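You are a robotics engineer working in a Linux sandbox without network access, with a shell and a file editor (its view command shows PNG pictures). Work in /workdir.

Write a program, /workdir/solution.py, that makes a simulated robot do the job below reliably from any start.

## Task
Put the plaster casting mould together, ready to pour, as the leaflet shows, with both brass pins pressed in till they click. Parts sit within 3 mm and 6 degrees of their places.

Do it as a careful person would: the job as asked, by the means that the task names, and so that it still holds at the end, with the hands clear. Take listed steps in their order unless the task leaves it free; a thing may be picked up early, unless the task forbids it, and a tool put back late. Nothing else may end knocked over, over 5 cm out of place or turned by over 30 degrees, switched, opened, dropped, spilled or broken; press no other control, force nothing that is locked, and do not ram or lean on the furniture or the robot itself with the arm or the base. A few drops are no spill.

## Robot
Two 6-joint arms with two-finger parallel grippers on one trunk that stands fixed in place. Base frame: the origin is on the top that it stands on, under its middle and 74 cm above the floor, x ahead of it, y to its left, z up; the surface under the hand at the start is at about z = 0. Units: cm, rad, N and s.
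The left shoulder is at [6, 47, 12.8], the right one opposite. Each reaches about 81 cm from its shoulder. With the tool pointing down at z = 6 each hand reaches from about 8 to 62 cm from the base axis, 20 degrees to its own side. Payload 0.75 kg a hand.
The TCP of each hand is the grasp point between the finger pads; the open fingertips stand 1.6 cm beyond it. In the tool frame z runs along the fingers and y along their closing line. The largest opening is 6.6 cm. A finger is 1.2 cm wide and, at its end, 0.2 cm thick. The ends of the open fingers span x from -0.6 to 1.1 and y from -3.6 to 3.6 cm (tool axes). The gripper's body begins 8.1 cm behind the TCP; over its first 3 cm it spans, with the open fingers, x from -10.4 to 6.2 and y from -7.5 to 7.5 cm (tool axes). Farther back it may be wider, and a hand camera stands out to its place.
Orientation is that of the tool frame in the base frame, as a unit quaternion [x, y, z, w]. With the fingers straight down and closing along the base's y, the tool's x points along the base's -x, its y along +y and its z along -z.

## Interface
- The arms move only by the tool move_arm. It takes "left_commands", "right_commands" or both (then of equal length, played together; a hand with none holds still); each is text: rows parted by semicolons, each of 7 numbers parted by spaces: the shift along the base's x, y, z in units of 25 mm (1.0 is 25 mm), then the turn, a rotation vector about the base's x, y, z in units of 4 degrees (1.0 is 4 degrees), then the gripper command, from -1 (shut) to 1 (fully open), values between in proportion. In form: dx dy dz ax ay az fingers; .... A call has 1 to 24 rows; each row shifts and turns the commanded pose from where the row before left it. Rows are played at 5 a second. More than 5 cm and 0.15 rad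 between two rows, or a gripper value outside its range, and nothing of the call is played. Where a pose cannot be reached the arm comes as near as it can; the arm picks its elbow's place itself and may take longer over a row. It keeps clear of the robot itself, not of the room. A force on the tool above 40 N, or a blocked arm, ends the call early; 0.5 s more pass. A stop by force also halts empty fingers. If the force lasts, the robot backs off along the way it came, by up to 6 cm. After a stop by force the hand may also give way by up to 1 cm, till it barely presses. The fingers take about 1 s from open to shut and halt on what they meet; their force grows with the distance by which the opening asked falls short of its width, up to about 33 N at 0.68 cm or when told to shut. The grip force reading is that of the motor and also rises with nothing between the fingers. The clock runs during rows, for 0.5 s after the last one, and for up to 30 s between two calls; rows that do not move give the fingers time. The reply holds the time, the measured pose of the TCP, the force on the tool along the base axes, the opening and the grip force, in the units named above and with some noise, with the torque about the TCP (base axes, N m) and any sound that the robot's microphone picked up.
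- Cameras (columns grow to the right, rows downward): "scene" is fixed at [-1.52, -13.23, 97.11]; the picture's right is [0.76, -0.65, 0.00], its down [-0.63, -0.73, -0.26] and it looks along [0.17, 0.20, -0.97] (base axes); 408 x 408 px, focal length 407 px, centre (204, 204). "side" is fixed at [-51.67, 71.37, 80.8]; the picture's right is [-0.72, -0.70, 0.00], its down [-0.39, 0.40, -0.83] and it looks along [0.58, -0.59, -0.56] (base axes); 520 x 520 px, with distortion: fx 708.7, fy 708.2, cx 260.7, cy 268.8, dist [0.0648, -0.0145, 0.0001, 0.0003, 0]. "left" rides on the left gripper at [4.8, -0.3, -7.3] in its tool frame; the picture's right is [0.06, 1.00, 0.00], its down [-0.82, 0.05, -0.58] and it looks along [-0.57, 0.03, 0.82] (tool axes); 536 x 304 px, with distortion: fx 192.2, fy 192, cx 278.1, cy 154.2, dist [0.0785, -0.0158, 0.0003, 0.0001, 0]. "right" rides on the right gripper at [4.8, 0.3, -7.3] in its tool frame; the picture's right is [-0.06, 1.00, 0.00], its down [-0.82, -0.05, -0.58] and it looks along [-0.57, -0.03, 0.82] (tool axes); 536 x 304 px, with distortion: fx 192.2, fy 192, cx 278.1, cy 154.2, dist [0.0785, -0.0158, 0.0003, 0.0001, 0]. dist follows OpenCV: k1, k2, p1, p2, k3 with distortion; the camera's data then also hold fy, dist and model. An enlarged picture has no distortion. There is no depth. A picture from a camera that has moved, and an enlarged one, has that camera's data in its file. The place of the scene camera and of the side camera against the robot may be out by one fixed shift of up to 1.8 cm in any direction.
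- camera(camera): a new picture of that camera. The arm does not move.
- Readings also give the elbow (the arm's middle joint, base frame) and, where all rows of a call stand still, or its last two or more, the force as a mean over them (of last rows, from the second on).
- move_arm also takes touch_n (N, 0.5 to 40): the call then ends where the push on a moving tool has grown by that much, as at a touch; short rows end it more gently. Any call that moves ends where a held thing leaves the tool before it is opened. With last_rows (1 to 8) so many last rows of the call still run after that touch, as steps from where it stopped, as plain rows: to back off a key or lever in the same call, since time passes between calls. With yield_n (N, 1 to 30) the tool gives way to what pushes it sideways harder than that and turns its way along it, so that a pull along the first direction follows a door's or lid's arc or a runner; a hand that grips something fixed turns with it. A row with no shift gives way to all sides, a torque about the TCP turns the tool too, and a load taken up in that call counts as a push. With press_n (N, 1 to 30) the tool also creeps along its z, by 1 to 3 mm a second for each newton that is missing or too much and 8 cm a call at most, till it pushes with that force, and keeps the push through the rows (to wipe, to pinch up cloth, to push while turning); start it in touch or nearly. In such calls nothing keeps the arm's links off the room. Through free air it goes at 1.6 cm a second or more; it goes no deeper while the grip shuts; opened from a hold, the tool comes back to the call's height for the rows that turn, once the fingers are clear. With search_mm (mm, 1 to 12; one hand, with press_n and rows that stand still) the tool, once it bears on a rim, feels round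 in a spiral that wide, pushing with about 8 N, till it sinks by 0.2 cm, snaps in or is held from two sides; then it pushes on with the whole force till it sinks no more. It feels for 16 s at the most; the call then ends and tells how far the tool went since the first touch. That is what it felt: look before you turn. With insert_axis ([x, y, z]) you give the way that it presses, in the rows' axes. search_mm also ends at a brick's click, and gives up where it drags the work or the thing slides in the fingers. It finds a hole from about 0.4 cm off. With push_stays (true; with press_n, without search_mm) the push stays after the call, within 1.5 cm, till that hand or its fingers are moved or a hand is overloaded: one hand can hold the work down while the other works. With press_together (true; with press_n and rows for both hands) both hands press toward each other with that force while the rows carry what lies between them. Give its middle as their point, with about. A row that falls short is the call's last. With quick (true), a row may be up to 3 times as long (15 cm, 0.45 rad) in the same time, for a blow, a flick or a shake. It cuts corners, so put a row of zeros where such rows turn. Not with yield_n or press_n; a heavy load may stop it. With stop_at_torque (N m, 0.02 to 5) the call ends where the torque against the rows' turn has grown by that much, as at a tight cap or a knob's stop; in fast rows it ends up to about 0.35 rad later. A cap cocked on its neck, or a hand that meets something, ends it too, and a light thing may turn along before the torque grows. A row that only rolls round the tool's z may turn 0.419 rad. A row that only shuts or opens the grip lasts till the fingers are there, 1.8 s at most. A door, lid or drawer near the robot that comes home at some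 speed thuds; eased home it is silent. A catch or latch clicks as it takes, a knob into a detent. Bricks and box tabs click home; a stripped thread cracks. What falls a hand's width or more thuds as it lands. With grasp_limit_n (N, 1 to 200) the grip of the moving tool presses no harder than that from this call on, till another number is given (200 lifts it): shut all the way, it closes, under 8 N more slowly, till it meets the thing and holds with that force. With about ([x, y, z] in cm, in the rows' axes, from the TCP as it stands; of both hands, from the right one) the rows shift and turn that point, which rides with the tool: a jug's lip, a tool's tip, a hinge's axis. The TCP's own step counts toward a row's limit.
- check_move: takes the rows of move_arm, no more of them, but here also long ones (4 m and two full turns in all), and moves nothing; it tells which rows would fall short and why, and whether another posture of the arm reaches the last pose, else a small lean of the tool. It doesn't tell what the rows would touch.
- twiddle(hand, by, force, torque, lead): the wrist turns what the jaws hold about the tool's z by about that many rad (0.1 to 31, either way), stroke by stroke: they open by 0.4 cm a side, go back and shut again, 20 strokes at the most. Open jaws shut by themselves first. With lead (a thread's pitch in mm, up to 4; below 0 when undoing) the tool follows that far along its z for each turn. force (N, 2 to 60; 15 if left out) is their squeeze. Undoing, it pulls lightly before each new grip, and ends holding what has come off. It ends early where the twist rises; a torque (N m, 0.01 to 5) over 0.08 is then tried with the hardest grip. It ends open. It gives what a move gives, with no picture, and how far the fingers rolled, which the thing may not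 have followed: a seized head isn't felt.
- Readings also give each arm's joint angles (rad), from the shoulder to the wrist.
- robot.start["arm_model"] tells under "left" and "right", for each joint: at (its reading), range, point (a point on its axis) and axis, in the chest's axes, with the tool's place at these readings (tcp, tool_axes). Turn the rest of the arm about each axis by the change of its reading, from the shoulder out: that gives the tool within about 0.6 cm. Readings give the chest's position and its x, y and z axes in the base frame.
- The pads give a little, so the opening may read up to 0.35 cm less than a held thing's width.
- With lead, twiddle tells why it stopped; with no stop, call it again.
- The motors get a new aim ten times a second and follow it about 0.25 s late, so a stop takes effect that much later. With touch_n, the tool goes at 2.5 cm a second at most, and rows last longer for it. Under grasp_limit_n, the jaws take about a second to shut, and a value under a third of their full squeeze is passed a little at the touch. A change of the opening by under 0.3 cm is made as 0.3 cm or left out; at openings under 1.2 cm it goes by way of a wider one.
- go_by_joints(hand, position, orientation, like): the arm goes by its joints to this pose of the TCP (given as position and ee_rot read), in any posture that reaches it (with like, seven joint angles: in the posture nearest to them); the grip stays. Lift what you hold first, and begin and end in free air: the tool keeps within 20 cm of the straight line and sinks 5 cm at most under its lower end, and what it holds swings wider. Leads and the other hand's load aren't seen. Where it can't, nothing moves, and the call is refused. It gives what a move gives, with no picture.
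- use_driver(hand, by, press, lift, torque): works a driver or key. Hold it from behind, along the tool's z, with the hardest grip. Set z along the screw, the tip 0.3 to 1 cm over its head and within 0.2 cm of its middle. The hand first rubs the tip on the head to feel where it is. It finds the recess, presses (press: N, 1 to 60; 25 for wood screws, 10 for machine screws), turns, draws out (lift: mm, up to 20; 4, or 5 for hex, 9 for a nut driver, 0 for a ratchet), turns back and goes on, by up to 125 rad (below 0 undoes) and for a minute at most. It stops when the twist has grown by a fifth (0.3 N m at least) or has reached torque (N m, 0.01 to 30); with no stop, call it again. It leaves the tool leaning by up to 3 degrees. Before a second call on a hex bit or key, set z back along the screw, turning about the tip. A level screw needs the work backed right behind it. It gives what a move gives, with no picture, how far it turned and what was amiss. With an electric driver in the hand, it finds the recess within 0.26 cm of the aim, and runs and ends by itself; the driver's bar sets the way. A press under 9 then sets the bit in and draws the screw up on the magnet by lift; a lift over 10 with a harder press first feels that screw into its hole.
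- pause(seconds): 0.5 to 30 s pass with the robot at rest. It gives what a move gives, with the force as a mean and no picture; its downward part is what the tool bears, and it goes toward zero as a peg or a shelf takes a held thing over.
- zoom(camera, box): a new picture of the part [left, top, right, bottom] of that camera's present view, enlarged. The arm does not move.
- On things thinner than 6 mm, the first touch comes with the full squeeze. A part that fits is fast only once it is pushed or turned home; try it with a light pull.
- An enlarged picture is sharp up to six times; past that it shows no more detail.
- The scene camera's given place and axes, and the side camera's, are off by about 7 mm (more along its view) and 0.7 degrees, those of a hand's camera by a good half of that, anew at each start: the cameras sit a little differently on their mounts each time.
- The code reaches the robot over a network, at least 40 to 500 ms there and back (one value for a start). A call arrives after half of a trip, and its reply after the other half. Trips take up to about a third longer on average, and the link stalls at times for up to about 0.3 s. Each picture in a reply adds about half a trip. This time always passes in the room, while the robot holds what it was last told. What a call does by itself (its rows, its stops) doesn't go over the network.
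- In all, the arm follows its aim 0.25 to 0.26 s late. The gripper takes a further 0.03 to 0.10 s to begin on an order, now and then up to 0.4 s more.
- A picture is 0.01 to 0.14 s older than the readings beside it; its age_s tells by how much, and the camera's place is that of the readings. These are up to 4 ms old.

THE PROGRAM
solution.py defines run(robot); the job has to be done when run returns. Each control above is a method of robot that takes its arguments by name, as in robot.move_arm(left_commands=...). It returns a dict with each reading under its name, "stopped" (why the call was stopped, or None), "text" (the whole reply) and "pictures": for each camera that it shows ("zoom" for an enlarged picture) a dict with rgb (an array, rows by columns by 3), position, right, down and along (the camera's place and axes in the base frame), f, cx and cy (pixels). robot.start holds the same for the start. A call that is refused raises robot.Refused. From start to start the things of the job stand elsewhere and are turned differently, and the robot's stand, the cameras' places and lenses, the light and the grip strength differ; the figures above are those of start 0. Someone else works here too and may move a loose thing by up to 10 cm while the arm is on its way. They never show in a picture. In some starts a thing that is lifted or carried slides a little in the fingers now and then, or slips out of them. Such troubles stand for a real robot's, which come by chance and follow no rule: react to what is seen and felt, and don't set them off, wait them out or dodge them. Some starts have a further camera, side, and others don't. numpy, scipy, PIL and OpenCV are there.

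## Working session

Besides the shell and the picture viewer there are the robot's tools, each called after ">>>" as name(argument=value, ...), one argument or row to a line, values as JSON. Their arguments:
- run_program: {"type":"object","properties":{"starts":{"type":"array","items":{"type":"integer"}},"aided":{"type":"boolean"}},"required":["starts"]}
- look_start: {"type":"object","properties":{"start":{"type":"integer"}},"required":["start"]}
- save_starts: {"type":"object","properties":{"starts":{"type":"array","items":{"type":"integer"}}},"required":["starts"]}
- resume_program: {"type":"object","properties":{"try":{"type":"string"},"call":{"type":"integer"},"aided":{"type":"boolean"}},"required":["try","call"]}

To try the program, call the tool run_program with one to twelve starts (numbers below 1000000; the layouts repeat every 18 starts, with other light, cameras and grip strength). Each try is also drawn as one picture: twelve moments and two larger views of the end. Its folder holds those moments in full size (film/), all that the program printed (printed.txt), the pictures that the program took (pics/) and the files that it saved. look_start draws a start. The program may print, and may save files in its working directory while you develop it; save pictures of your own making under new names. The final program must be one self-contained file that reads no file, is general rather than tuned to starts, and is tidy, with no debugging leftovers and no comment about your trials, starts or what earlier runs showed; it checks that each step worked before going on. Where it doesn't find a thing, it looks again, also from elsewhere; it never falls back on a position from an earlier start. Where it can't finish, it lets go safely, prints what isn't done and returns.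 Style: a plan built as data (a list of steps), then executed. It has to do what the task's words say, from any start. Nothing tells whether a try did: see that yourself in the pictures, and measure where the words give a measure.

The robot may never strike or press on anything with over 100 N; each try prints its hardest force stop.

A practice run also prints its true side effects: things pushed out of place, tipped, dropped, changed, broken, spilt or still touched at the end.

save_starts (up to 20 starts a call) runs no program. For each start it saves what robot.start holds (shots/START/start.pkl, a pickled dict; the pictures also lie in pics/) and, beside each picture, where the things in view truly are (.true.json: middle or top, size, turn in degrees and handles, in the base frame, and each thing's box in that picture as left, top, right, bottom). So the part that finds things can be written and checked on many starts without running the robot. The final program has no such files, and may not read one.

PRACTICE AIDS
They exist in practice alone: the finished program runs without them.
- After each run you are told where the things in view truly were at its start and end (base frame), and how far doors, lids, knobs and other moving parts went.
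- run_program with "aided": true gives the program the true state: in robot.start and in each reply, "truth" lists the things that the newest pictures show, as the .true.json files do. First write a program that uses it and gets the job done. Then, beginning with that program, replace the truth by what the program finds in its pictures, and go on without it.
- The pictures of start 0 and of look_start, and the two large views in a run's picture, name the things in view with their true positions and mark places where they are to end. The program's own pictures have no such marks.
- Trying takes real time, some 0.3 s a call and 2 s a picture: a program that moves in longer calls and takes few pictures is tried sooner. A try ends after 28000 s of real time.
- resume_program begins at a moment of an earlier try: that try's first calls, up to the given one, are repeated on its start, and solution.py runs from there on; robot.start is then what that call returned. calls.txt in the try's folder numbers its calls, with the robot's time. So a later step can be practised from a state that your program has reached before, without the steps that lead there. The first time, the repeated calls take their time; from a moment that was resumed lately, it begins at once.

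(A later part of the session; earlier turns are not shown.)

```bash
cd /workdir && wc -l src/*.py && cat src/10_*.py src/20_*.py
```

```text
   203 src/10_geometry.py
   162 src/20_parts.py
   386 src/30_vision.py
   315 src/40_arm.py
   447 src/50_world.py
   272 src/60_planner.py
   374 src/70_skills.py
   168 src/80_main.py
  2327 total
import itertools
from contextlib import contextmanager
from dataclasses import dataclass, field

import cv2
import numpy as np
from scipy.sparse.csgraph import dijkstra
from scipy.spatial import ConvexHull
from scipy.spatial.transform import Rotation

cv2.setNumThreads(1)


# ------------------------------------------------------------------ frames

X, Y, Z = np.eye(3)
DEG = np.pi / 180


def unit(v):
    v = np.asarray(v, float)
    return v / np.maximum(np.linalg.norm(v, axis=-1, keepdims=True), 1e-12)


def frame(rot=None, at=(0, 0, 0)):
    """A 4 x 4 pose from a rotation matrix and a position."""
    pose = np.eye(4)
    if rot is not None:
        pose[:3, :3] = rot
    pose[:3, 3] = at
    return pose


def shift(*v):
    return frame(at=np.ravel(v))


def turn(rotvec, about=(0, 0, 0)):
    """The rigid motion that turns by a rotation vector about a point."""
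    rot = cv2.Rodrigues(np.array(rotvec, float))[0]
    return frame(rot, np.asarray(about) - rot @ about)


def inverse(pose):
    rot = np.swapaxes(pose[..., :3, :3], -1, -2)
    out = np.array(pose)
    out[..., :3, :3] = rot
    out[..., :3, 3] = -(rot @ pose[..., :3, 3:])[..., 0]
    return out


def moved(pose, points):
    """Points carried by one pose, or by each of a stack of poses."""
    points = np.asarray(points, float)
    if pose.ndim == 2:
        return points @ pose[:3, :3].T + pose[:3, 3]
    return points @ np.swapaxes(pose[..., :3, :3], -1, -2) + pose[..., None, :3, 3]


def rotvec_of(pose):
    return Rotation.from_matrix(pose[..., :3, :3]).as_rotvec()


def angle_between(a, b):
    return np.arccos(np.clip(np.sum(unit(a) * unit(b), -1), -1, 1))


def swing(a, b):
    """The smallest rotation vector that takes direction a to direction b."""
    axis = np.cross(a, b)
    if np.linalg.norm(axis) < 1e-9:
        axis = np.cross(a, X if abs(unit(a)[0]) < 0.9 else Y)
    return unit(axis) * angle_between(a, b)


def gap(a, b):
    """Distance and angle between two poses."""
    return np.linalg.norm(a[:3, 3] - b[:3, 3]), np.linalg.norm(rotvec_of(inverse(a) @ b))


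def blend(a, b, share):
    pose = turn(share * rotvec_of(b @ inverse(a)), a[:3, 3]) @ a
    pose[:3, 3] += share * (b[:3, 3] - a[:3, 3])
    return pose


def grid(*axes):
    return np.stack(np.meshgrid(*axes, indexing="ij"), -1).reshape(-1, len(axes))


# ------------------------------------------------------------------ shapes

def box(x, y, z):
    return grid(x, y, z).astype(float)


def prism(outline, z):
    return np.array([(*p, h) for p in outline for h in z], float)


def ring(radius, z, centre=(0, 0), sides=32, arc=(0, 2 * np.pi)):
    a = np.linspace(*arc, sides + 1)
    return np.c_[centre[0] + radius * np.cos(a), centre[1] + radius * np.sin(a), np.full(sides + 1, z)]


def lathe(profile, **how):
    return np.vstack([ring(radius, z, **how) for radius, z in profile])


def along_line(a, b, step):
    n = max(1, round(np.linalg.norm(b - a) / step))
    return a + np.outer((np.arange(n) + 0.5) / n, b - a)


class Shape:
    """A union of convex solids, with sample points on the edges that a camera can see.

    `lines` are further edges (rims of holes), each a polyline with the normal of the face
    that it lies in; `hollow` tells which edge points of the solids are cut away; lines that lie
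    deep inside show through the `mouth`, a level circle given by its radius and height.
    """

    def __init__(self, solids, lines=(), hollow=None, mouth=None, step=0.3):
        hulls = [ConvexHull(np.unique(np.round(s, 6), axis=0)) for s in solids]
        self.solids = [h.points[h.vertices] for h in hulls]
        self.planes = [h.equations[np.unique(np.round(h.equations, 4) + 0.0, axis=0, return_index=True)[1]]
                       for h in hulls]
        self.corners = np.vstack(self.solids)
        self.centre = (self.corners.min(0) + self.corners.max(0)) / 2
        self.radius = np.linalg.norm(self.corners - self.centre, axis=1).max()
        rows = np.vstack([self._edge_samples(hull, k, step) for k, hull in enumerate(hulls)])
        if hollow:
            rows = rows[~hollow(rows[:, :3])]
        for line, normal in lines:
            for a, b in zip(line[:-1], line[1:]):
                rows = np.vstack([rows, self._samples(a, b, normal, normal, True, step)])
        self.points, self.tangents, self.left, self.right = np.split(rows[:, :12], 4, axis=1)
        self.sharp, self.lengths = rows[:, 12] > 0, rows[:, 13]
        self.mouth, self.sunk = mouth, self.distance(self.points) < -0.2
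        dice = np.random.default_rng(0)
        shares = np.array([h.volume for h in hulls]) / sum(h.volume for h in hulls)
        self.inner = np.vstack([dice.dirichlet(np.full(len(s), 3 / len(s)), int(60 * share) + 1) @ s
                                for s, share in zip(self.solids, shares)])
        cloud = dice.uniform(self.corners.min(0) - 1, self.corners.max(0) + 1, (4000, 3))
        self.outer = cloud[np.abs(self.distance(cloud) - 0.5) < 0.2][:200]

    @staticmethod
    def _samples(a, b, left, right, sharp, step):
        points = along_line(a, b, step)
        rest = np.r_[unit(b - a), left, right, sharp, np.linalg.norm(b - a) / len(points)]
        return np.c_[points, np.tile(rest, (len(points), 1))]

    def _edge_samples(self, hull, index, step):
        rows = []
        for i, j in ((i, j) for i, near in enumerate(hull.neighbors) for j in near if j > i):
            left, right = hull.equations[[i, j], :3]
            if left @ right < 0.9999:
                a, b = hull.points[np.intersect1d(hull.simplices[i], hull.simplices[j])]
                rows.append(self._samples(a, b, left, right, left @ right < 0.93, step))
        rows = np.vstack(rows)
        others = self.planes[:index] + self.planes[index + 1:]
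        if not others:
            return rows
        points, left, right = rows[:, :3], rows[:, 6:9].copy(), rows[:, 9:12].copy()
        faces = []
        for own, other in ((left, right), (right, left)):
            outward = unit(other - own * np.sum(own * other, 1, keepdims=True)) * 0.03
            bare = self.distance(points - outward + 0.003 * own, others) > 0
            crease = self.distance(points + outward + 0.003 * own, others) < 0
            flush = self.distance(points + outward - 0.003 * own, others) < 0
            faces.append((bare, bare & (crease | ~flush)))
        (bare_left, edge_left), (bare_right, edge_right) = faces
        rows[~bare_left, 6:9], rows[~bare_right, 9:12] = right[~bare_left], left[~bare_right]
        return rows[edge_left | edge_right]

    def distance(self, points, planes=None):
        """Signed distance to the surface (a lower bound outside), in the shape's own frame."""
        return np.min([(p[:, :3] @ points.T + p[:, 3:]).max(0) for p in planes or self.planes], axis=0)

    def hides(self, eye, points, slack=0.05, grow=0.0):
        """Which points lie behind the shape for an eye, both in the shape's own frame."""
        rays = points - eye
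        end = 1 - slack / np.linalg.norm(rays, axis=1)
        hidden = np.zeros(len(points), bool)
        for planes in self.planes:
            rate = planes[:, :3] @ rays.T
            with np.errstate(divide="ignore", invalid="ignore"):
                t = (grow - 0.004 - planes[:, :3] @ eye - planes[:, 3])[:, None] / rate
            enter = np.where(rate < 0, t, 0).max(0)
            hidden |= (enter < np.where(rate >= 0, t, np.inf).min(0)) & (enter < end)
        return hidden

    def visible(self, eye):
        """Indices of the edge samples that an eye sees."""
        rays = eye - self.points
        left, right = np.sum(self.left * rays, 1) > 0, np.sum(self.right * rays, 1) > 0
        index = np.flatnonzero(np.where(self.sharp, left | right, left != right))
        if len(self.planes) > 1:
            index = index[~self.hides(eye, self.points[index])]
        if self.mouth and eye[2] > self.mouth[1]:
            crossings = self.points + rays * (self.mouth[1] - self.points[:, 2:]) / rays[:, 2:]
            index = np.r_[index, np.flatnonzero(self.sunk & (np.hypot(*crossings.T[:2]) < self.mouth[0]))]
        return index


# ------------------------------------------------------------------ the gripper

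TIP = np.array([0.33, 0.0, 1.6])
WIDEST = 6.6
BLADE = np.vstack([box((-0.17, 0.83), (0, 0.1), (1.6,)), box((-1.84, 1.91), (0.43, 2.19), (-3.5,))])
KNUCKLE = np.vstack([BLADE[4:], box((-2.9, 3.0), (0.5, 2.65), (-4.5, -5.6)), box((-2.2, 2.2), (0.5, 2.6), (-7,))])
SIDES = (1, -1)
FINGERS = [Shape([BLADE * (1, side, 1), KNUCKLE * (1, side, 1)]) for side in SIDES]
BLADES = [Shape([BLADE * (1, side, 1)], step=0.2,
                hollow=lambda p: (p[:, 2] < -2.6) | ((p[:, 0] > 0.9) & (np.abs(p[:, 1]) < 0.4))) for side in SIDES]
PALM = Shape([box((-2.4, 2.4), (-7.5, 7.5), (-9.8, -7)), box((-3.5, 2.5), (-3.3, 3.3), (-23, -9.8)),
              box((-11.7, -3.5), (-2.6, 2.6), (-13.8, -9.2)), box((2.4, 6.3), (-1.3, 1.3), (-9, -7))], step=3)
LINK = Shape([box((-3, 3), (-3.8, 3.8), (-3, 32))], step=3)


def finger_points():
    """Points over the skin of one finger, at an opening of zero."""
    rows = []
    for k, share in enumerate(np.linspace(0, 1, 13)):
        low_in, low_out, high_in, high_out = BLADE[:4] + share * (BLADE[4:] - BLADE[:4])
        rows += [low_in, low_out, high_in, high_out] + [(low_out + high_out) / 2, (low_in + high_in) / 2] * (k % 3 == 0)
    return np.vstack([rows, grid((-2.9, 0, 3.0), (0.5, 2.65), (-4.5, -5.6))])


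FINGER_POINTS = finger_points()
TIP_LEEWAY = np.tile(np.clip(0.2 * (FINGER_POINTS[:, 2:] - 0.6), 0, 0.2) * Z, (2, 1))
PALM_BALLS = np.array([(x, y, -8.4, 1.6) for x in (-1.1, 1.1) for y in (-6.2, -3.1, 0, 3.1, 6.2)] + [
    (5.1, 0, -8, 1.4), (-9.2, -0.8, -11.4, 2.6), (-9.2, 0.8, -11.4, 2.6), (-5.3, 0, -12, 2.4),
    (0, 0, -12, 3.2), (0, 0, -16, 3.4), (0, 0, -20, 4.2)])


# ------------------------------------------------------------------ the things of the job

@dataclass
class Grasp:
    """The tool's pose in the part's frame, the width between the pads, and how much worse than the best it is."""
    pose: np.ndarray
    width: float
    cost: float

    @property
    def opening(self):
        return min(self.width + (1.2 if self.width > 4 else 0.9), WIDEST)


@dataclass(eq=False)
class Kind:
    name: str
    shape: Shape
    detail: float               # pixels to the centimetre that a search needs
    rests: list                 # the ways it lies: its own direction that points down, and the headings that differ
    tint: tuple = None          # ranges of log(red / green) and log(green² / red / blue), against the foot's white
    tinted: Shape = None        # what has that tint, if not all of it
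    twins: tuple = (np.eye(4),)
    lookalikes: tuple = ()      # turns that leave its outline nearly the same, unless it is seen along its y
    is_round: bool = False
    grasps: list = field(default_factory=list)
    feel_down: float = 0.0      # how much deeper than a grasp says the fingertips feel for the table
    steady: int = 1             # how many of the ways it lies are fit for setting it down

    def __post_init__(self):
        self.tinted, self.tint_weight = self.tinted or self.shape, 1.0 if self.tint else 0.0

    @property
    def tilt(self):
        """How far from level it may be found: only the parts to be picked up lie about anyhow."""
        return 0.1 if self.grasps else 0.012


def pinches(spot, closing, width, leans, depth, cost=0.0, ahead=-Z):
    """Grasps that shut on a spot, the fingers pointing along `ahead` turned about the closing line."""
    grasps = []
    for lean, side in itertools.product(leans, SIDES):
        along = turn(closing * lean * DEG)[:3, :3] @ ahead
        rot = np.c_[np.cross(side * closing, along), side * closing, along]
        beyond = depth(lean * DEG) if callable(depth) else depth
        grasps.append(Grasp(frame(rot, spot + beyond * along - rot @ TIP), width, cost + min(abs(lean) / 90, 1) ** 2))
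    return grasps


def pin_depth(lean):
    """How far the fingertips can pass the axis of a lying pin and stay clear of the table."""
    return (0.48 - 0.5 * np.cos(lean)) / max(np.sin(lean), 0.2) if lean > 0.3 else 0.2


def half_shape():
    cavity = np.array([(1.8, 0), (2.5, 1.6), (2.6, 3.0), (2.0, 4.8), (1.1, 6.2), (1.1, 10.2)])
    arc = dict(sides=16, arc=(-np.pi / 2, np.pi / 2))
    body = prism([(0, -4), (2.6, -4), (4, -2.6), (4, 2.6), (2.6, 4), (0, 4)], (0, 6.2))
    neck = box((0, 2.6), (-2.6, 2.6), (6.2, 9.55))
    spigot = lathe([(1.7, 9.55), (1.7, 10.2)], **arc)
    lug = box((4, 7), (-1.6, 1.6), (0, 1.6))
    flange = np.vstack([box((0, 1.1), (4, 6.15), (0, 4.6)), box((0, 0.9), (4, 6.15), (5,))])
    lines = [(np.insert(cavity * (side, 1), 0, 0, axis=1), -X) for side in SIDES]
    lines += [(ring(1.1, 10.2, **arc), Z), (ring(0.7, 1.6, (PIN_SPACING, 0), sides=16), Z)]
    return Shape([body, neck, spigot, lug, flange, flange * (1, -1, 1)], lines, step=0.35,
                 hollow=lambda p: np.hypot(p[:, 0], p[:, 1]) < np.interp(p[:, 2], *cavity.T[::-1]) - 0.01)


PIN_SPACING, FOOT_TOP, BOARD_TOP = 5.4, 2.8, 1.2
HALF_TURN = turn(Z * np.pi)
ALL_ROUND, HALF_ROUND, NO_HEADING = 2 * np.pi, np.pi, 0.0
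SPIN = 15 * DEG                 # the step by which a round part is tried about its axis
HOLDERS = [box((-9, 1), (7.9, 11.1), (BOARD_TOP, 2.6)), box((6.3, 10.7), (6.3, 10.7), (BOARD_TOP, 3.8))]

FOOT = Kind("foot", Shape([box((-7.8, 7.8), (-6.6, 6.6), (0, FOOT_TOP))],
                          [(ring(0.64, FOOT_TOP, (side * PIN_SPACING, 0), sides=16), Z) for side in SIDES]
                          + [(ring(1.72, FOOT_TOP), Z)], step=0.4),
            3.0, [(-Z, HALF_ROUND)])

BOARD = Kind("board", Shape([box((-34, 34), (-13, 13), (0, BOARD_TOP)), *HOLDERS],
                            [(ring(0.66, 2.6, (x, 9.5), sides=12), Z) for x in (-7, -1)]
                            + [(ring(1.08, 3.8, (8.5, 8.5), sides=12), Z)], step=0.8),
             2.0, [(-Z, ALL_ROUND)], tint=((0.24, 0.55), (0.0, 0.25)), tinted=Shape(HOLDERS, step=5))

LEAFLET = Kind("leaflet", Shape([[(x, y, z) for x in (-20.8, 20.8)
                                  for y, z in ((-9.65, 0.45), (-9.35, 0.25), (5.4, 26.25), (5.7, 26.05))]], step=1.2),
               1.2, [(-Z, ALL_ROUND)], tint=((-0.03, 0.04), (-0.06, 0.05)))

PIN = Kind("pin", Shape([lathe([(0.45, 0), (0.6, 0.15), (0.6, 3.85), (0.45, 4)], sides=24)], step=0.15),
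           8.0, [(X, HALF_ROUND), (-Z, NO_HEADING)], tint=((0.05, 0.55), (0.36, 1.2)),
           twins=(np.eye(4), turn(Y * np.pi, 2 * Z)), is_round=True, feel_down=0.25,
           grasps=pinches(2.9 * Z, Y, 1.2, (0, 10, 47, 54, 61, 70), pin_depth)
           + pinches(2.9 * Z, Y, 1.2, (20, 30, 39, 80), pin_depth, 2.0)
           + pinches(2 * Z, Y, 1.2, (60, 90), pin_depth, 1.0)
           + pinches(2 * Z, Z, 4.0, (0,), 0.15, 1.0, ahead=-X))

HALF = Kind("half", half_shape(), 4.0,
            [(-Z, ALL_ROUND), (-X, ALL_ROUND), ((0.87, 0, 0.48), ALL_ROUND), ((0.6, 0.78, 0.15), ALL_ROUND),
             ((0.6, -0.78, 0.15), ALL_ROUND)],
            grasps=pinches(np.array([1.6, 0, 7.8]), Y, 5.2, range(-80, 81, 10), 0.7)
            + [grasp for side in SIDES for grasp in pinches(np.array([1.3, side * 1.85, 8.2]), X, 2.6,
                                                            side * np.array([0, -20, -40, -60, -90]), 0.6, 5.5)])

CLAMP = Kind("clamp", Shape([box((-1.55, 1.55), (-0.9, 0.9), (3.25, 4))]
                            + [box((side * 1.55, side * 1.2), (-0.9, 0.9), (0, 3.25)) for side in SIDES], step=0.2),
             7.0, [(-Z, HALF_ROUND), (X, ALL_ROUND), (Y, ALL_ROUND), (Z, HALF_ROUND)],
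             tint=((-0.55, -0.12), (-0.35, 0.05)), twins=(np.eye(4), HALF_TURN), steady=3,
             lookalikes=tuple(turn(Y * angle * DEG, 2 * Z) for angle in (90, 180, 270)),
             grasps=pinches(3.1 * Z, X, 3.1, (0, 15, 23, 30, 45, 60, 75, 90, -23, -45), 0.4)
             + pinches(np.array([0, 0.25, 3.4]), X, 3.1, (0, 19, 22, 25, 28, 32), 0.15, 0.7)
             + pinches(3.6 * Z, Y, 1.8, (0, 15, 30), 0.6, 0.5)
             + pinches(2 * Z, X, 3.1, (105, 120, 135, 150, 180), 0.4)
             + pinches(np.array([1.1, 0, 3.5]), Y, 1.8, range(45, 151, 15), 0.35, 0.5)
             + pinches(np.array([1.2, 0, 2]), Z, 4.0, range(-135, 136, 15), 0.45, 2.0, ahead=-X))

COLLAR = Kind("collar", Shape([lathe([(2.7, 0), (2.7, 3.2)])], [(ring(1.1, 3.2), Z)]),
              5.0, [(-Z, NO_HEADING), (X, HALF_ROUND)], is_round=True,
              grasps=pinches(1.7 * Z, Y, 5.4, (0, 15, 30, 45, 53, 60, 66, 72, 78), 0.7))

FUNNEL = Kind("funnel", Shape([lathe([(0.9, 0), (0.9, 1.8)], sides=24), lathe([(1.4, 1.8), (2.72, 3.4), (2.75, 4.75)])],
                              [(ring(0.8, 2.2), Z)], mouth=(2.5, 4.75), step=0.2),
              5.0, [(-Z, NO_HEADING), ((0.88, 0, -0.47), ALL_ROUND), (X, ALL_ROUND), (Z, NO_HEADING)],
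              tint=((0.55, 3.0), (-3.0, -0.25)), is_round=True, steady=2,
              grasps=pinches(4.0 * Z, Y, 5.45, (0, 15, 30, 45, 60), 0.6)
              + pinches(4.0 * Z, Y, 5.45, (75, 90, 120, 135), 0.5, 2.0))

SEATS = {PIN: [(-7, 9.5, 1.4, 0.9), (-1, 9.5, 1.4, 0.9)], FUNNEL: [(8.5, 8.5, 1.8, 1.3)]}
PARTS = (FUNNEL, HALF, COLLAR, CLAMP, PIN)
WANTED = {FOOT: 1, BOARD: 1, LEAFLET: 1, FUNNEL: 1, HALF: 2, COLLAR: 1, CLAMP: 2, PIN: 2}
```

```bash
cd /workdir && cat src/30_*.py
```

```text
# ------------------------------------------------------------------ pictures

MOST_EVIDENCE = 12          # the errors along one outline go together, so it counts as no more readings than this
OPPONENT = np.array([[1 / 3, 1 / 3, 1 / 3], [1.0, -1.0, 0.0], [0.5, 0.5, -1.0]], np.float32)


class View:
    """A pinhole picture with its camera's pose (x right, y down, z along the view)."""

    def __init__(self, rgb, pose, f, centre, white=None):
        self.rgb, self.pose, self.f, self.centre, self.white = rgb, pose, f, np.array(centre, float), white
        self.size = np.array(rgb.shape[1::-1])
        self._maps = {}

    @classmethod
    def of(cls, picture):
        rot = Rotation.from_matrix(np.c_[picture["right"], picture["down"], picture["along"]]).as_matrix()
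        rgb, f, centre = picture["rgb"], picture["f"], (picture["cx"] - 0.5, picture["cy"] - 0.5)
        view = cls(rgb, frame(rot, picture["position"]), f, centre)
        if "dist" not in picture:
            return view
        lens = np.array([[f, 0, centre[0]], [0, picture["fy"], centre[1]], [0, 0, 1]])
        ideal = np.array([[f, 0, centre[0]], [0, f, centre[1]], [0, 0, 1]])
        dist = np.array(picture["dist"], float)
        maps = cv2.initUndistortRectifyMap(lens, dist, None, ideal, tuple(view.size), cv2.CV_32FC1)
        view.rgb = cv2.remap(rgb, *maps, cv2.INTER_LINEAR, borderMode=cv2.BORDER_REPLICATE)
        corners = cv2.undistortPoints(np.array([[(0.0, 0.0)], [view.size]]), lens, dist, P=ideal)
        return view.cut(*corners[:, 0])

    @property
    def eye(self):
        return self.pose[:3, 3]

    def project(self, points):
        local = moved(inverse(self.pose), points)
        return self.centre + self.f * local[..., :2] / np.maximum(local[..., 2:], 0.1)

    def contains(self, pixels, margin=2):
        return np.all((pixels >= margin) & (pixels <= self.size - 1 - margin), -1)

    def on_level(self, pixels, z):
        """Where the rays through pixels meet the level plane at height z."""
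        offsets = (np.asarray(pixels, float) - self.centre) / self.f
        rays = offsets @ self.pose[:3, :2].T + self.pose[:3, 2]
        return self.eye + rays * (z - self.eye[2]) / np.minimum(rays[..., 2:], -1e-3)

    def pixels_per_cm(self, point):
        return self.f / max((point - self.eye) @ self.pose[:3, 2], 1.0)

    def cut(self, low, high, scale=1.0):
        """A part of the picture, resampled."""
        low = np.clip(np.floor(low), 0, self.size - 8).astype(int)
        high = np.clip(np.ceil(high), low + 8, self.size).astype(int)
        rgb = cv2.resize(self.rgb[low[1]:high[1], low[0]:high[0]], None, fx=scale, fy=scale,
                         interpolation=cv2.INTER_AREA if scale < 1 else cv2.INTER_CUBIC)
        return View(rgb, self.pose, self.f * scale, (self.centre - low + 0.5) * scale - 0.5, self.white)

    def patch(self, point, reach, detail):
        """The picture round a point, `detail` pixels to the centimetre, and its share that lies in this picture."""
        scale, half = detail / self.pixels_per_cm(point), int(reach * detail)
        source = self.cut(self.project(point) - half / scale, self.project(point) + half / scale, scale)
        corner = np.round(source.project(point)) - half
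        slid = np.c_[np.eye(2), -corner]
        rgb = cv2.warpAffine(source.rgb, slid, (2 * half, 2 * half), borderMode=cv2.BORDER_REPLICATE)
        inside = cv2.warpAffine(np.ones(source.rgb.shape[:2], np.float32), slid, (2 * half, 2 * half))
        return View(rgb, self.pose, source.f, source.centre - corner, self.white), inside

    def paste(self, other):
        """Lay another picture from the same camera into this one."""
        scale = self.f / other.f
        cv2.warpAffine(other.rgb, np.c_[scale * np.eye(2), self.centre - scale * other.centre], tuple(self.size),
                       self.rgb, cv2.INTER_LINEAR, cv2.BORDER_TRANSPARENT)

    def likeness(self, tint):
        """For each pixel, how well its colour lies in a range of tints."""
        if tint not in self._maps:
            logs = np.log((cv2.GaussianBlur(self.rgb.astype(np.float32), (0, 0), 0.8) + 3) / (self.white + 3))
            excess = 0
            for value, (low, high) in zip((logs @ (1, -1, 0), logs @ (-1, 2, -1)), tint):
                excess += ((value - np.clip(value, low, high)) / min(0.25 * (high - low), 0.08)) ** 2
            self._maps[tint] = np.exp(-excess).astype(np.float32)
        return self._maps[tint]

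    def slopes(self, blur):
        """Colour gradients along the columns and the rows, in contrast of a step edge."""
        if blur not in self._maps:
            image = cv2.transform(self.rgb.astype(np.float32), OPPONENT)
            light = cv2.blur(image[..., 0], (41, 41))[..., None] + 25
            image = cv2.GaussianBlur(image, (0, 0), blur)
            gain = 2.5 * np.hypot(blur, 1.0) / 8 / light
            self._maps[blur] = [cv2.Sobel(image, cv2.CV_32F, *d) * gain for d in ((1, 0), (0, 1))]
        return self._maps[blur]


def sample(image, pixels):
    pixels = pixels.astype(np.float32)
    return cv2.remap(image, pixels[..., 0], pixels[..., 1], cv2.INTER_LINEAR)


@dataclass
class Edges:
    """Edge samples of posed shapes as one view should show them."""
    points: np.ndarray
    pixels: np.ndarray
    normals: np.ndarray
    weights: np.ndarray


def in_sight(view, points, screens):
    """Which points the picture shows, past screens that are each a (shape, pose, margin)."""
    keep = view.contains(view.project(points)) & ((points - view.eye) @ view.pose[:3, 2] > 1)
    for shape, pose, margin in screens:
        if not keep.any():
            break
        to_screen = inverse(pose)
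        eye, local = moved(to_screen, view.eye), moved(to_screen, points[keep])
        if np.linalg.norm(np.cross(unit(local - eye), shape.centre - eye), axis=1).min() < shape.radius + margin:
            keep[keep] = ~shape.hides(eye, local, grow=margin)
    return keep


def expected_edges(view, items, screens=()):
    """The visible edge samples of items, each a (shape, pose), with screens in the way."""
    points, tangents, lengths = [], [], []
    for k, (shape, pose) in enumerate(items):
        index = shape.visible(moved(inverse(pose), view.eye))
        world = moved(pose, shape.points[index])
        keep = in_sight(view, world, [(*item, 0.0) for j, item in enumerate(items) if j != k] + list(screens))
        points.append(world[keep])
        tangents.append(shape.tangents[index[keep]] @ pose[:3, :3].T)
        lengths.append(shape.lengths[index[keep]])
    points, tangents = np.vstack(points), np.vstack(tangents)
    pixels = view.project(points)
    run = (view.project(points + 0.01 * tangents) - pixels) * 100
    weights = np.minimum(np.linalg.norm(run, axis=1) * np.concatenate(lengths), 10.0)
    return Edges(points, pixels, unit(run)[:, ::-1] * (1, -1), weights)


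def edge_strength(view, edges, reach, blur):
    """Contrast across each expected edge, at offsets of up to `reach` pixels along its normal."""
    offsets = np.linspace(-reach, reach, 2 * int(np.clip(np.ceil(reach / (0.6 * blur)), 2, 14)) + 1)
    spots = edges.pixels[:, None] + offsets[:, None] * edges.normals[:, None]
    gx, gy = (sample(g, spots) for g in view.slopes(blur))
    nx, ny = edges.normals.T[:, :, None, None]
    across, along = np.linalg.norm(gx * nx + gy * ny, axis=2), np.linalg.norm(gy * nx - gx * ny, axis=2)
    return offsets, across, along


def edge_peaks(view, edges, reach, blur):
    """Offsets and trust of the picture's edges near each expected edge."""
    offsets, across, along = edge_strength(view, edges, reach, blur)
    before, mid, after = across[:, :-2], across[:, 1:-1], across[:, 2:]
    contrast = np.maximum(mid - 1.5 * along[:, 1:-1], 0)
    trust = ((mid > before) & (mid >= after)) * contrast ** 2 / (contrast ** 2 + 0.08 ** 2)
    between = 0.5 * (before - after) / np.minimum(before - 2 * mid + after, -1e-6)
    return offsets[1:-1] + np.clip(between, -0.5, 0.5) * (offsets[1] - offsets[0]), trust


def agreement(view, items, screens=(), within=1.5):
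    """The share of the expected outline that the picture shows, and that outline's length."""
    edges = expected_edges(view, items, screens)
    if len(edges.points) < 5:
        return 0.0, 0.0
    found, trust = edge_peaks(view, edges, 2 * within + 1, 1.0)
    hits = np.max(trust * np.exp(-0.5 * (found / within) ** 2), axis=1)
    return np.average(hits, weights=edges.weights), edges.weights.sum()


def tint_spots(view, shape, pose, screens=()):
    """Pixels on a posed shape, and pixels close round it."""
    eye = moved(inverse(pose), view.eye)
    round_it = shape.outer[~shape.hides(eye, eye + 3 * (shape.outer - eye), grow=0.25)]
    spots = (moved(pose, local) for local in (shape.inner, round_it))
    return [view.project(points[in_sight(view, points, screens)]) for points in spots]


def quality(view, kind, pose, screens=()):
    """How well the picture shows a thing at a pose, by edges and colour, and the share of it that is in sight."""
    within = np.clip(0.1 * view.pixels_per_cm(moved(pose, kind.shape.centre)), 1.0, 2.0)
    edge_score, length = agreement(view, [(kind.shape, pose)], screens, within)
    seen = in_sight(view, moved(pose, kind.shape.inner), screens).mean()
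    if length < 15 or not seen:
        return 0.0, 0.0
    on, beside = tint_spots(view, kind.tinted, pose, screens)
    if view.white is None or not kind.tint_weight or not len(on) or not len(beside):
        return edge_score, seen
    fill, spill = (sample(view.likeness(kind.tint), spots[None]).mean() for spots in (on, beside))
    return (edge_score + kind.tint_weight * (fill - SPILL * spill)) / (1 + kind.tint_weight), seen


def twisted(twist, about):
    """The rigid motion of a shift and a turn about a point."""
    return shift(twist[:3]) @ turn(twist[3:], about)


def pixel_slopes(view, edges, about):
    """How far each edge sample moves along its normal for each part of a twist about a point."""
    local = moved(inverse(view.pose), edges.points)
    lean = np.sum(edges.normals * local[:, :2], 1) / local[:, 2]
    pull = np.c_[edges.normals, -lean] @ view.pose[:3, :3].T * (view.f / local[:, 2:])
    return np.c_[pull, np.cross(edges.points - about, pull)]


@dataclass
class Fit:
    """The twist that lays a shape closest on a picture's edges, and the one to believe, with its covariance."""
    closest: np.ndarray
    twist: np.ndarray
    covariance: np.ndarray


def fit(view, items, doubt, about, screens=(), start=np.zeros(6), reach=10):
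    """Twist items about a point till their edges lie on those of a picture.

    `doubt` is the covariance of the twist beforehand, and edges are sought within `reach` pixels of `start`.
    """
    basis = np.linalg.cholesky(doubt)
    state, normal, pull = np.linalg.solve(basis, start), np.zeros((6, 6)), np.zeros(6)
    for reach in [r for r in (12, 8, 5) if r <= reach] + [3.5, 2.5]:
        blur = 1.0 if reach < 6 else 1.5 if reach < 10 else 2.2
        motion = twisted(basis @ state, about)
        edges = expected_edges(view, [(shape, motion @ pose) for shape, pose in items], screens)
        if len(edges.points) < 4:
            break
        slope, before = pixel_slopes(view, edges, moved(motion, about)) @ basis, state
        found, trust = edge_peaks(view, edges, reach + blur, blur)
        for width in reach * np.array([0.7, 0.55, 0.42, 0.33, 0.26, 0.26]):
            near = trust * np.exp(-0.5 * ((found - (slope @ (state - before))[:, None]) / width) ** 2)
            total = near.sum(1)
            target = np.sum(near * found, 1) / (total + 1e-9) + slope @ before
            weighted = slope.T * (edges.weights / 12 * total / (total + 0.3) / max(0.5 * width, 0.5) ** 2)
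            normal, pull = weighted @ slope, weighted @ target
            state = np.linalg.solve(normal + np.eye(6), pull)
        normal, pull = (term / (1 + edges.weights.sum() / 12 / MOST_EVIDENCE) for term in (normal, pull))
    covariance = np.linalg.inv(normal + np.eye(6))
    return Fit(basis @ state, basis @ covariance @ pull, basis @ covariance @ basis.T)


def fitted_pose(view, kind, pose, doubt, screens=(), reach=8):
    about = moved(pose, kind.shape.centre)
    return twisted(fit(view, [(kind.shape, pose)], doubt, about, screens, reach=reach).closest, about) @ pose


def spread(shifts, turns):
    """The covariance of a twist whose parts are independent."""
    return np.diag(np.r_[np.broadcast_to(shifts, 3), np.broadcast_to(turns, 3)] ** 2)


# ------------------------------------------------------------------ searching a picture

HEADINGS = 12
SPILL = 0.7


def heading_maps(view):
    """For each edge direction, how clearly the picture shows such an edge at each pixel."""
    gx, gy = view.slopes(1.0)
    xx, xy, yy = (np.einsum("ijk,ijk->ij", a, b) for a, b in ((gx, gx), (gx, gy), (gy, gy)))
    strength = np.hypot(xx - yy, 2 * xy) + 1e-9
    cos, sin, strength = (xx - yy) / strength, 2 * xy / strength, strength / (strength + 0.1 ** 2)
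    angles = np.arange(HEADINGS, dtype=np.float32)[:, None, None] * np.float32(2 * np.pi / HEADINGS)
    return strength * (np.maximum(cos * np.cos(angles) + sin * np.sin(angles), 0) ** 2 - 0.25) / np.float32(0.75)


def slide(maps, layers, pixels, reach):
    """The mean of the maps' layers over some pixels, for each shift of up to `reach` pixels."""
    windows = np.lib.stride_tricks.sliding_window_view(maps, (2 * reach + 1,) * 2, axis=(1, 2))
    col, row = np.clip(np.round(pixels).astype(int) - reach, 0, np.array(windows.shape[2:0:-1]) - 1).T
    return windows[layers, row, col].mean(0)


def slide_edges(maps, edges, reach, most=90):
    """How well edges match for each shift. Edges of all directions count nearly alike, however long they are."""
    headings = np.round(np.arctan2(*edges.normals.T[::-1]) * HEADINGS / np.pi).astype(int) % HEADINGS
    lengths = np.convolve(np.tile(np.bincount(headings, edges.weights, HEADINGS), 3), np.ones(3), "same")
    running = np.cumsum(edges.weights / (lengths[HEADINGS + headings] + 0.1 * edges.weights.sum()))
    pick = np.searchsorted(running, (np.arange(most) + 0.5) / most * running[-1])
    return slide(maps, headings[pick], edges.pixels[pick], reach)


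def register(view, items, doubt, about, screens, detail):
    """Fit items to a picture from as many first guesses as their doubt calls for, and give the best fit."""
    def posed(twist):
        return [(shape, twisted(twist, about) @ pose) for shape, pose in items]

    def wander_in(picture, covariance):
        slope = pixel_slopes(picture, expected_edges(picture, items, screens), about)
        return 3 * np.sqrt(np.mean(np.sum(slope @ covariance * slope, 1)))

    across, scale = np.c_[view.pose[:3, :2].T, np.zeros((2, 3))], view.pixels_per_cm(about)
    sideways = across @ doubt @ across.T
    gain, wander = doubt @ across.T @ np.linalg.inv(sideways), 3 * np.sqrt(np.linalg.eigvalsh(sideways)[-1])
    pixels = view.project(np.vstack([moved(pose, shape.corners) for shape, pose in items]))
    part = view.cut(pixels.min(0) - wander * scale - 30, pixels.max(0) + wander * scale + 30, min(1, 20 / scale))
    slides = wander * scale > 10 and wander * detail > 3
    rest = doubt - gain @ across @ doubt if slides else doubt
    starts = [np.zeros(6)]
    if wander_in(part, rest) > 6:
        starts += list(np.random.default_rng(0).multivariate_normal(starts[0], 1.5 * rest, 10, check_valid="ignore"))
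    if slides:
        extent = np.linalg.norm(expected_edges(view, items, screens).points - about, axis=1).max()
        patch, inside = view.patch(about, wander + 1.4 * extent, detail)
        maps, reach = heading_maps(patch) * inside, int(wander * detail)
        shifts = grid(*[np.arange(-reach, reach + 1) / detail] * 2)[:, ::-1]
        odds = 0.01 * np.sum(shifts @ np.linalg.inv(sideways) * shifts, 1)
    best = (-np.inf, None)
    for start in starts:
        if slides and len((edges := expected_edges(patch, posed(start), screens)).points):
            start = start + gain @ shifts[np.argmax(slide_edges(maps, edges, reach).ravel() - odds)]
        found = fit(part, items, doubt, about, screens, start, 8 if slides else min(wander_in(part, doubt) + 3, 12))
        score = agreement(part, posed(found.closest), screens)[0] if len(starts) > 1 else 1.0
        best = max(best, (score - 0.004 * found.twist @ np.linalg.solve(doubt, found.twist), found), key=lambda e: e[0])
        if best[0] > 0.82:
            break
    return best[1]


def resting_poses(kind, rests, step):
    """The poses in which a thing lies on the plane z = 0 with its middle over the origin."""
    for down, headings in rests:
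        lying = turn(swing(np.array(down, float), -Z)) @ shift(-kind.shape.centre)
        lying[2, 3] -= moved(lying, kind.shape.corners)[:, 2].min()
        for heading in np.linspace(0, headings, max(1, round(headings / step)), endpoint=False):
            yield turn(Z * heading) @ lying


def seek(view, kind, tried, reach, places=1, poses=1):
    """Slide a thing in each of some poses over a picture, by up to `reach`. Gives the best, each as (score, pose)."""
    shape, radius = kind.shape, int(reach * kind.detail)
    patch, inside = view.patch(moved(tried[0], shape.centre), reach + 1.5 * shape.radius + 1, kind.detail)
    weight = 0.0 if view.white is None else kind.tint_weight
    tint = (patch.likeness(kind.tint) * inside)[None] if weight else inside[None]
    if tint.sum() < 0.3 * (kind.tinted.radius * kind.detail) ** 2 * (kind in PARTS) + 1:
        return []
    maps, scores = heading_maps(patch) * inside, []
    for pose in tried:
        score = slide_edges(maps, expected_edges(patch, [(shape, pose)]), radius)
        if weight:
            fill, spill = (slide(tint, 0, spots[::1 + len(spots) // 35], radius)
                           for spots in tint_spots(patch, kind.tinted, pose))
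            score = (score + weight * (fill - SPILL * spill)) / (1 + weight)
        scores.append(score.ravel())
    scores, found = np.array(scores), []
    shifts = grid(*[np.arange(-radius, radius + 1)] * 2)[:, ::-1]
    for _ in range(places):
        near = np.linalg.norm(shifts - shifts[scores.max(0).argmax()], axis=1) < 0.8 * shape.radius * kind.detail
        local = np.where(near, scores, -1)
        for k in np.argsort(-local.max(1))[:poses]:
            middle = moved(tried[k], shape.centre)
            there = patch.on_level(patch.project(middle) + shifts[local[k].argmax()], middle[2])
            found.append((local[k].max(), shift(there - middle) @ tried[k]))
        scores[:, near] = -1
    return found


def ways_to_lie(kind, rests, spot):
    return [shift(spot) @ pose for pose in resting_poses(kind, rests, 4 / (kind.shape.radius * kind.detail))]


def identify(view, kind, spot, rests, screens):
    """The pose of a thing that lies near a spot as the picture bears it out best, with its quality."""
    reach, best = 1 + 0.2 * kind.shape.radius, (0.0, None)
    guesses = [pose for _, pose in seek(view, kind, ways_to_lie(kind, rests, spot), reach, poses=5)]
    if guesses and kind in PARTS:
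        leans = [turn(Z * heading) @ turn(X * lean) @ turn(Z * (twist - heading)) for heading, lean, twist in
                 grid(np.arange(0, 360, 45), np.array([8, 15]) * (2 if kind is PIN else 1), (-6, 0, 6)) * DEG]
        tried = [shift(middle) @ lean @ shift(-middle) @ pose
                 for pose in guesses[:2] for middle in [moved(pose, kind.shape.centre)] for lean in leans]
        guesses += [pose for _, pose in seek(view, kind, tried, reach, poses=4)]
    for pose in guesses:
        pose = fitted_pose(view, kind, pose, spread(0.7, (kind.tilt, kind.tilt, 0.1)), screens)
        score, seen = quality(view, kind, pose, screens)
        score = score * min(seen / 0.35, 1) - 0.8 / kind.shape.radius ** 1.3 * np.linalg.norm(levelling(kind, pose))
        best = max(best, (score, pose), key=lambda entry: entry[0])
    return best


def levelling(kind, pose):
    """The turn that would lay a thing flat in the nearest of its ways to lie."""
    down = -pose[2, :3]
    downs = np.array([twin[:3, :3] @ unit(rest) for rest, _ in kind.rests for twin in kind.twins])
    if kind.is_round:
        downs = downs[:, :1] * unit(down * (1, 1, 0)) + downs * Z
    return swing(pose[:3, :3] @ downs[np.argmax(downs @ down)], -Z)
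```

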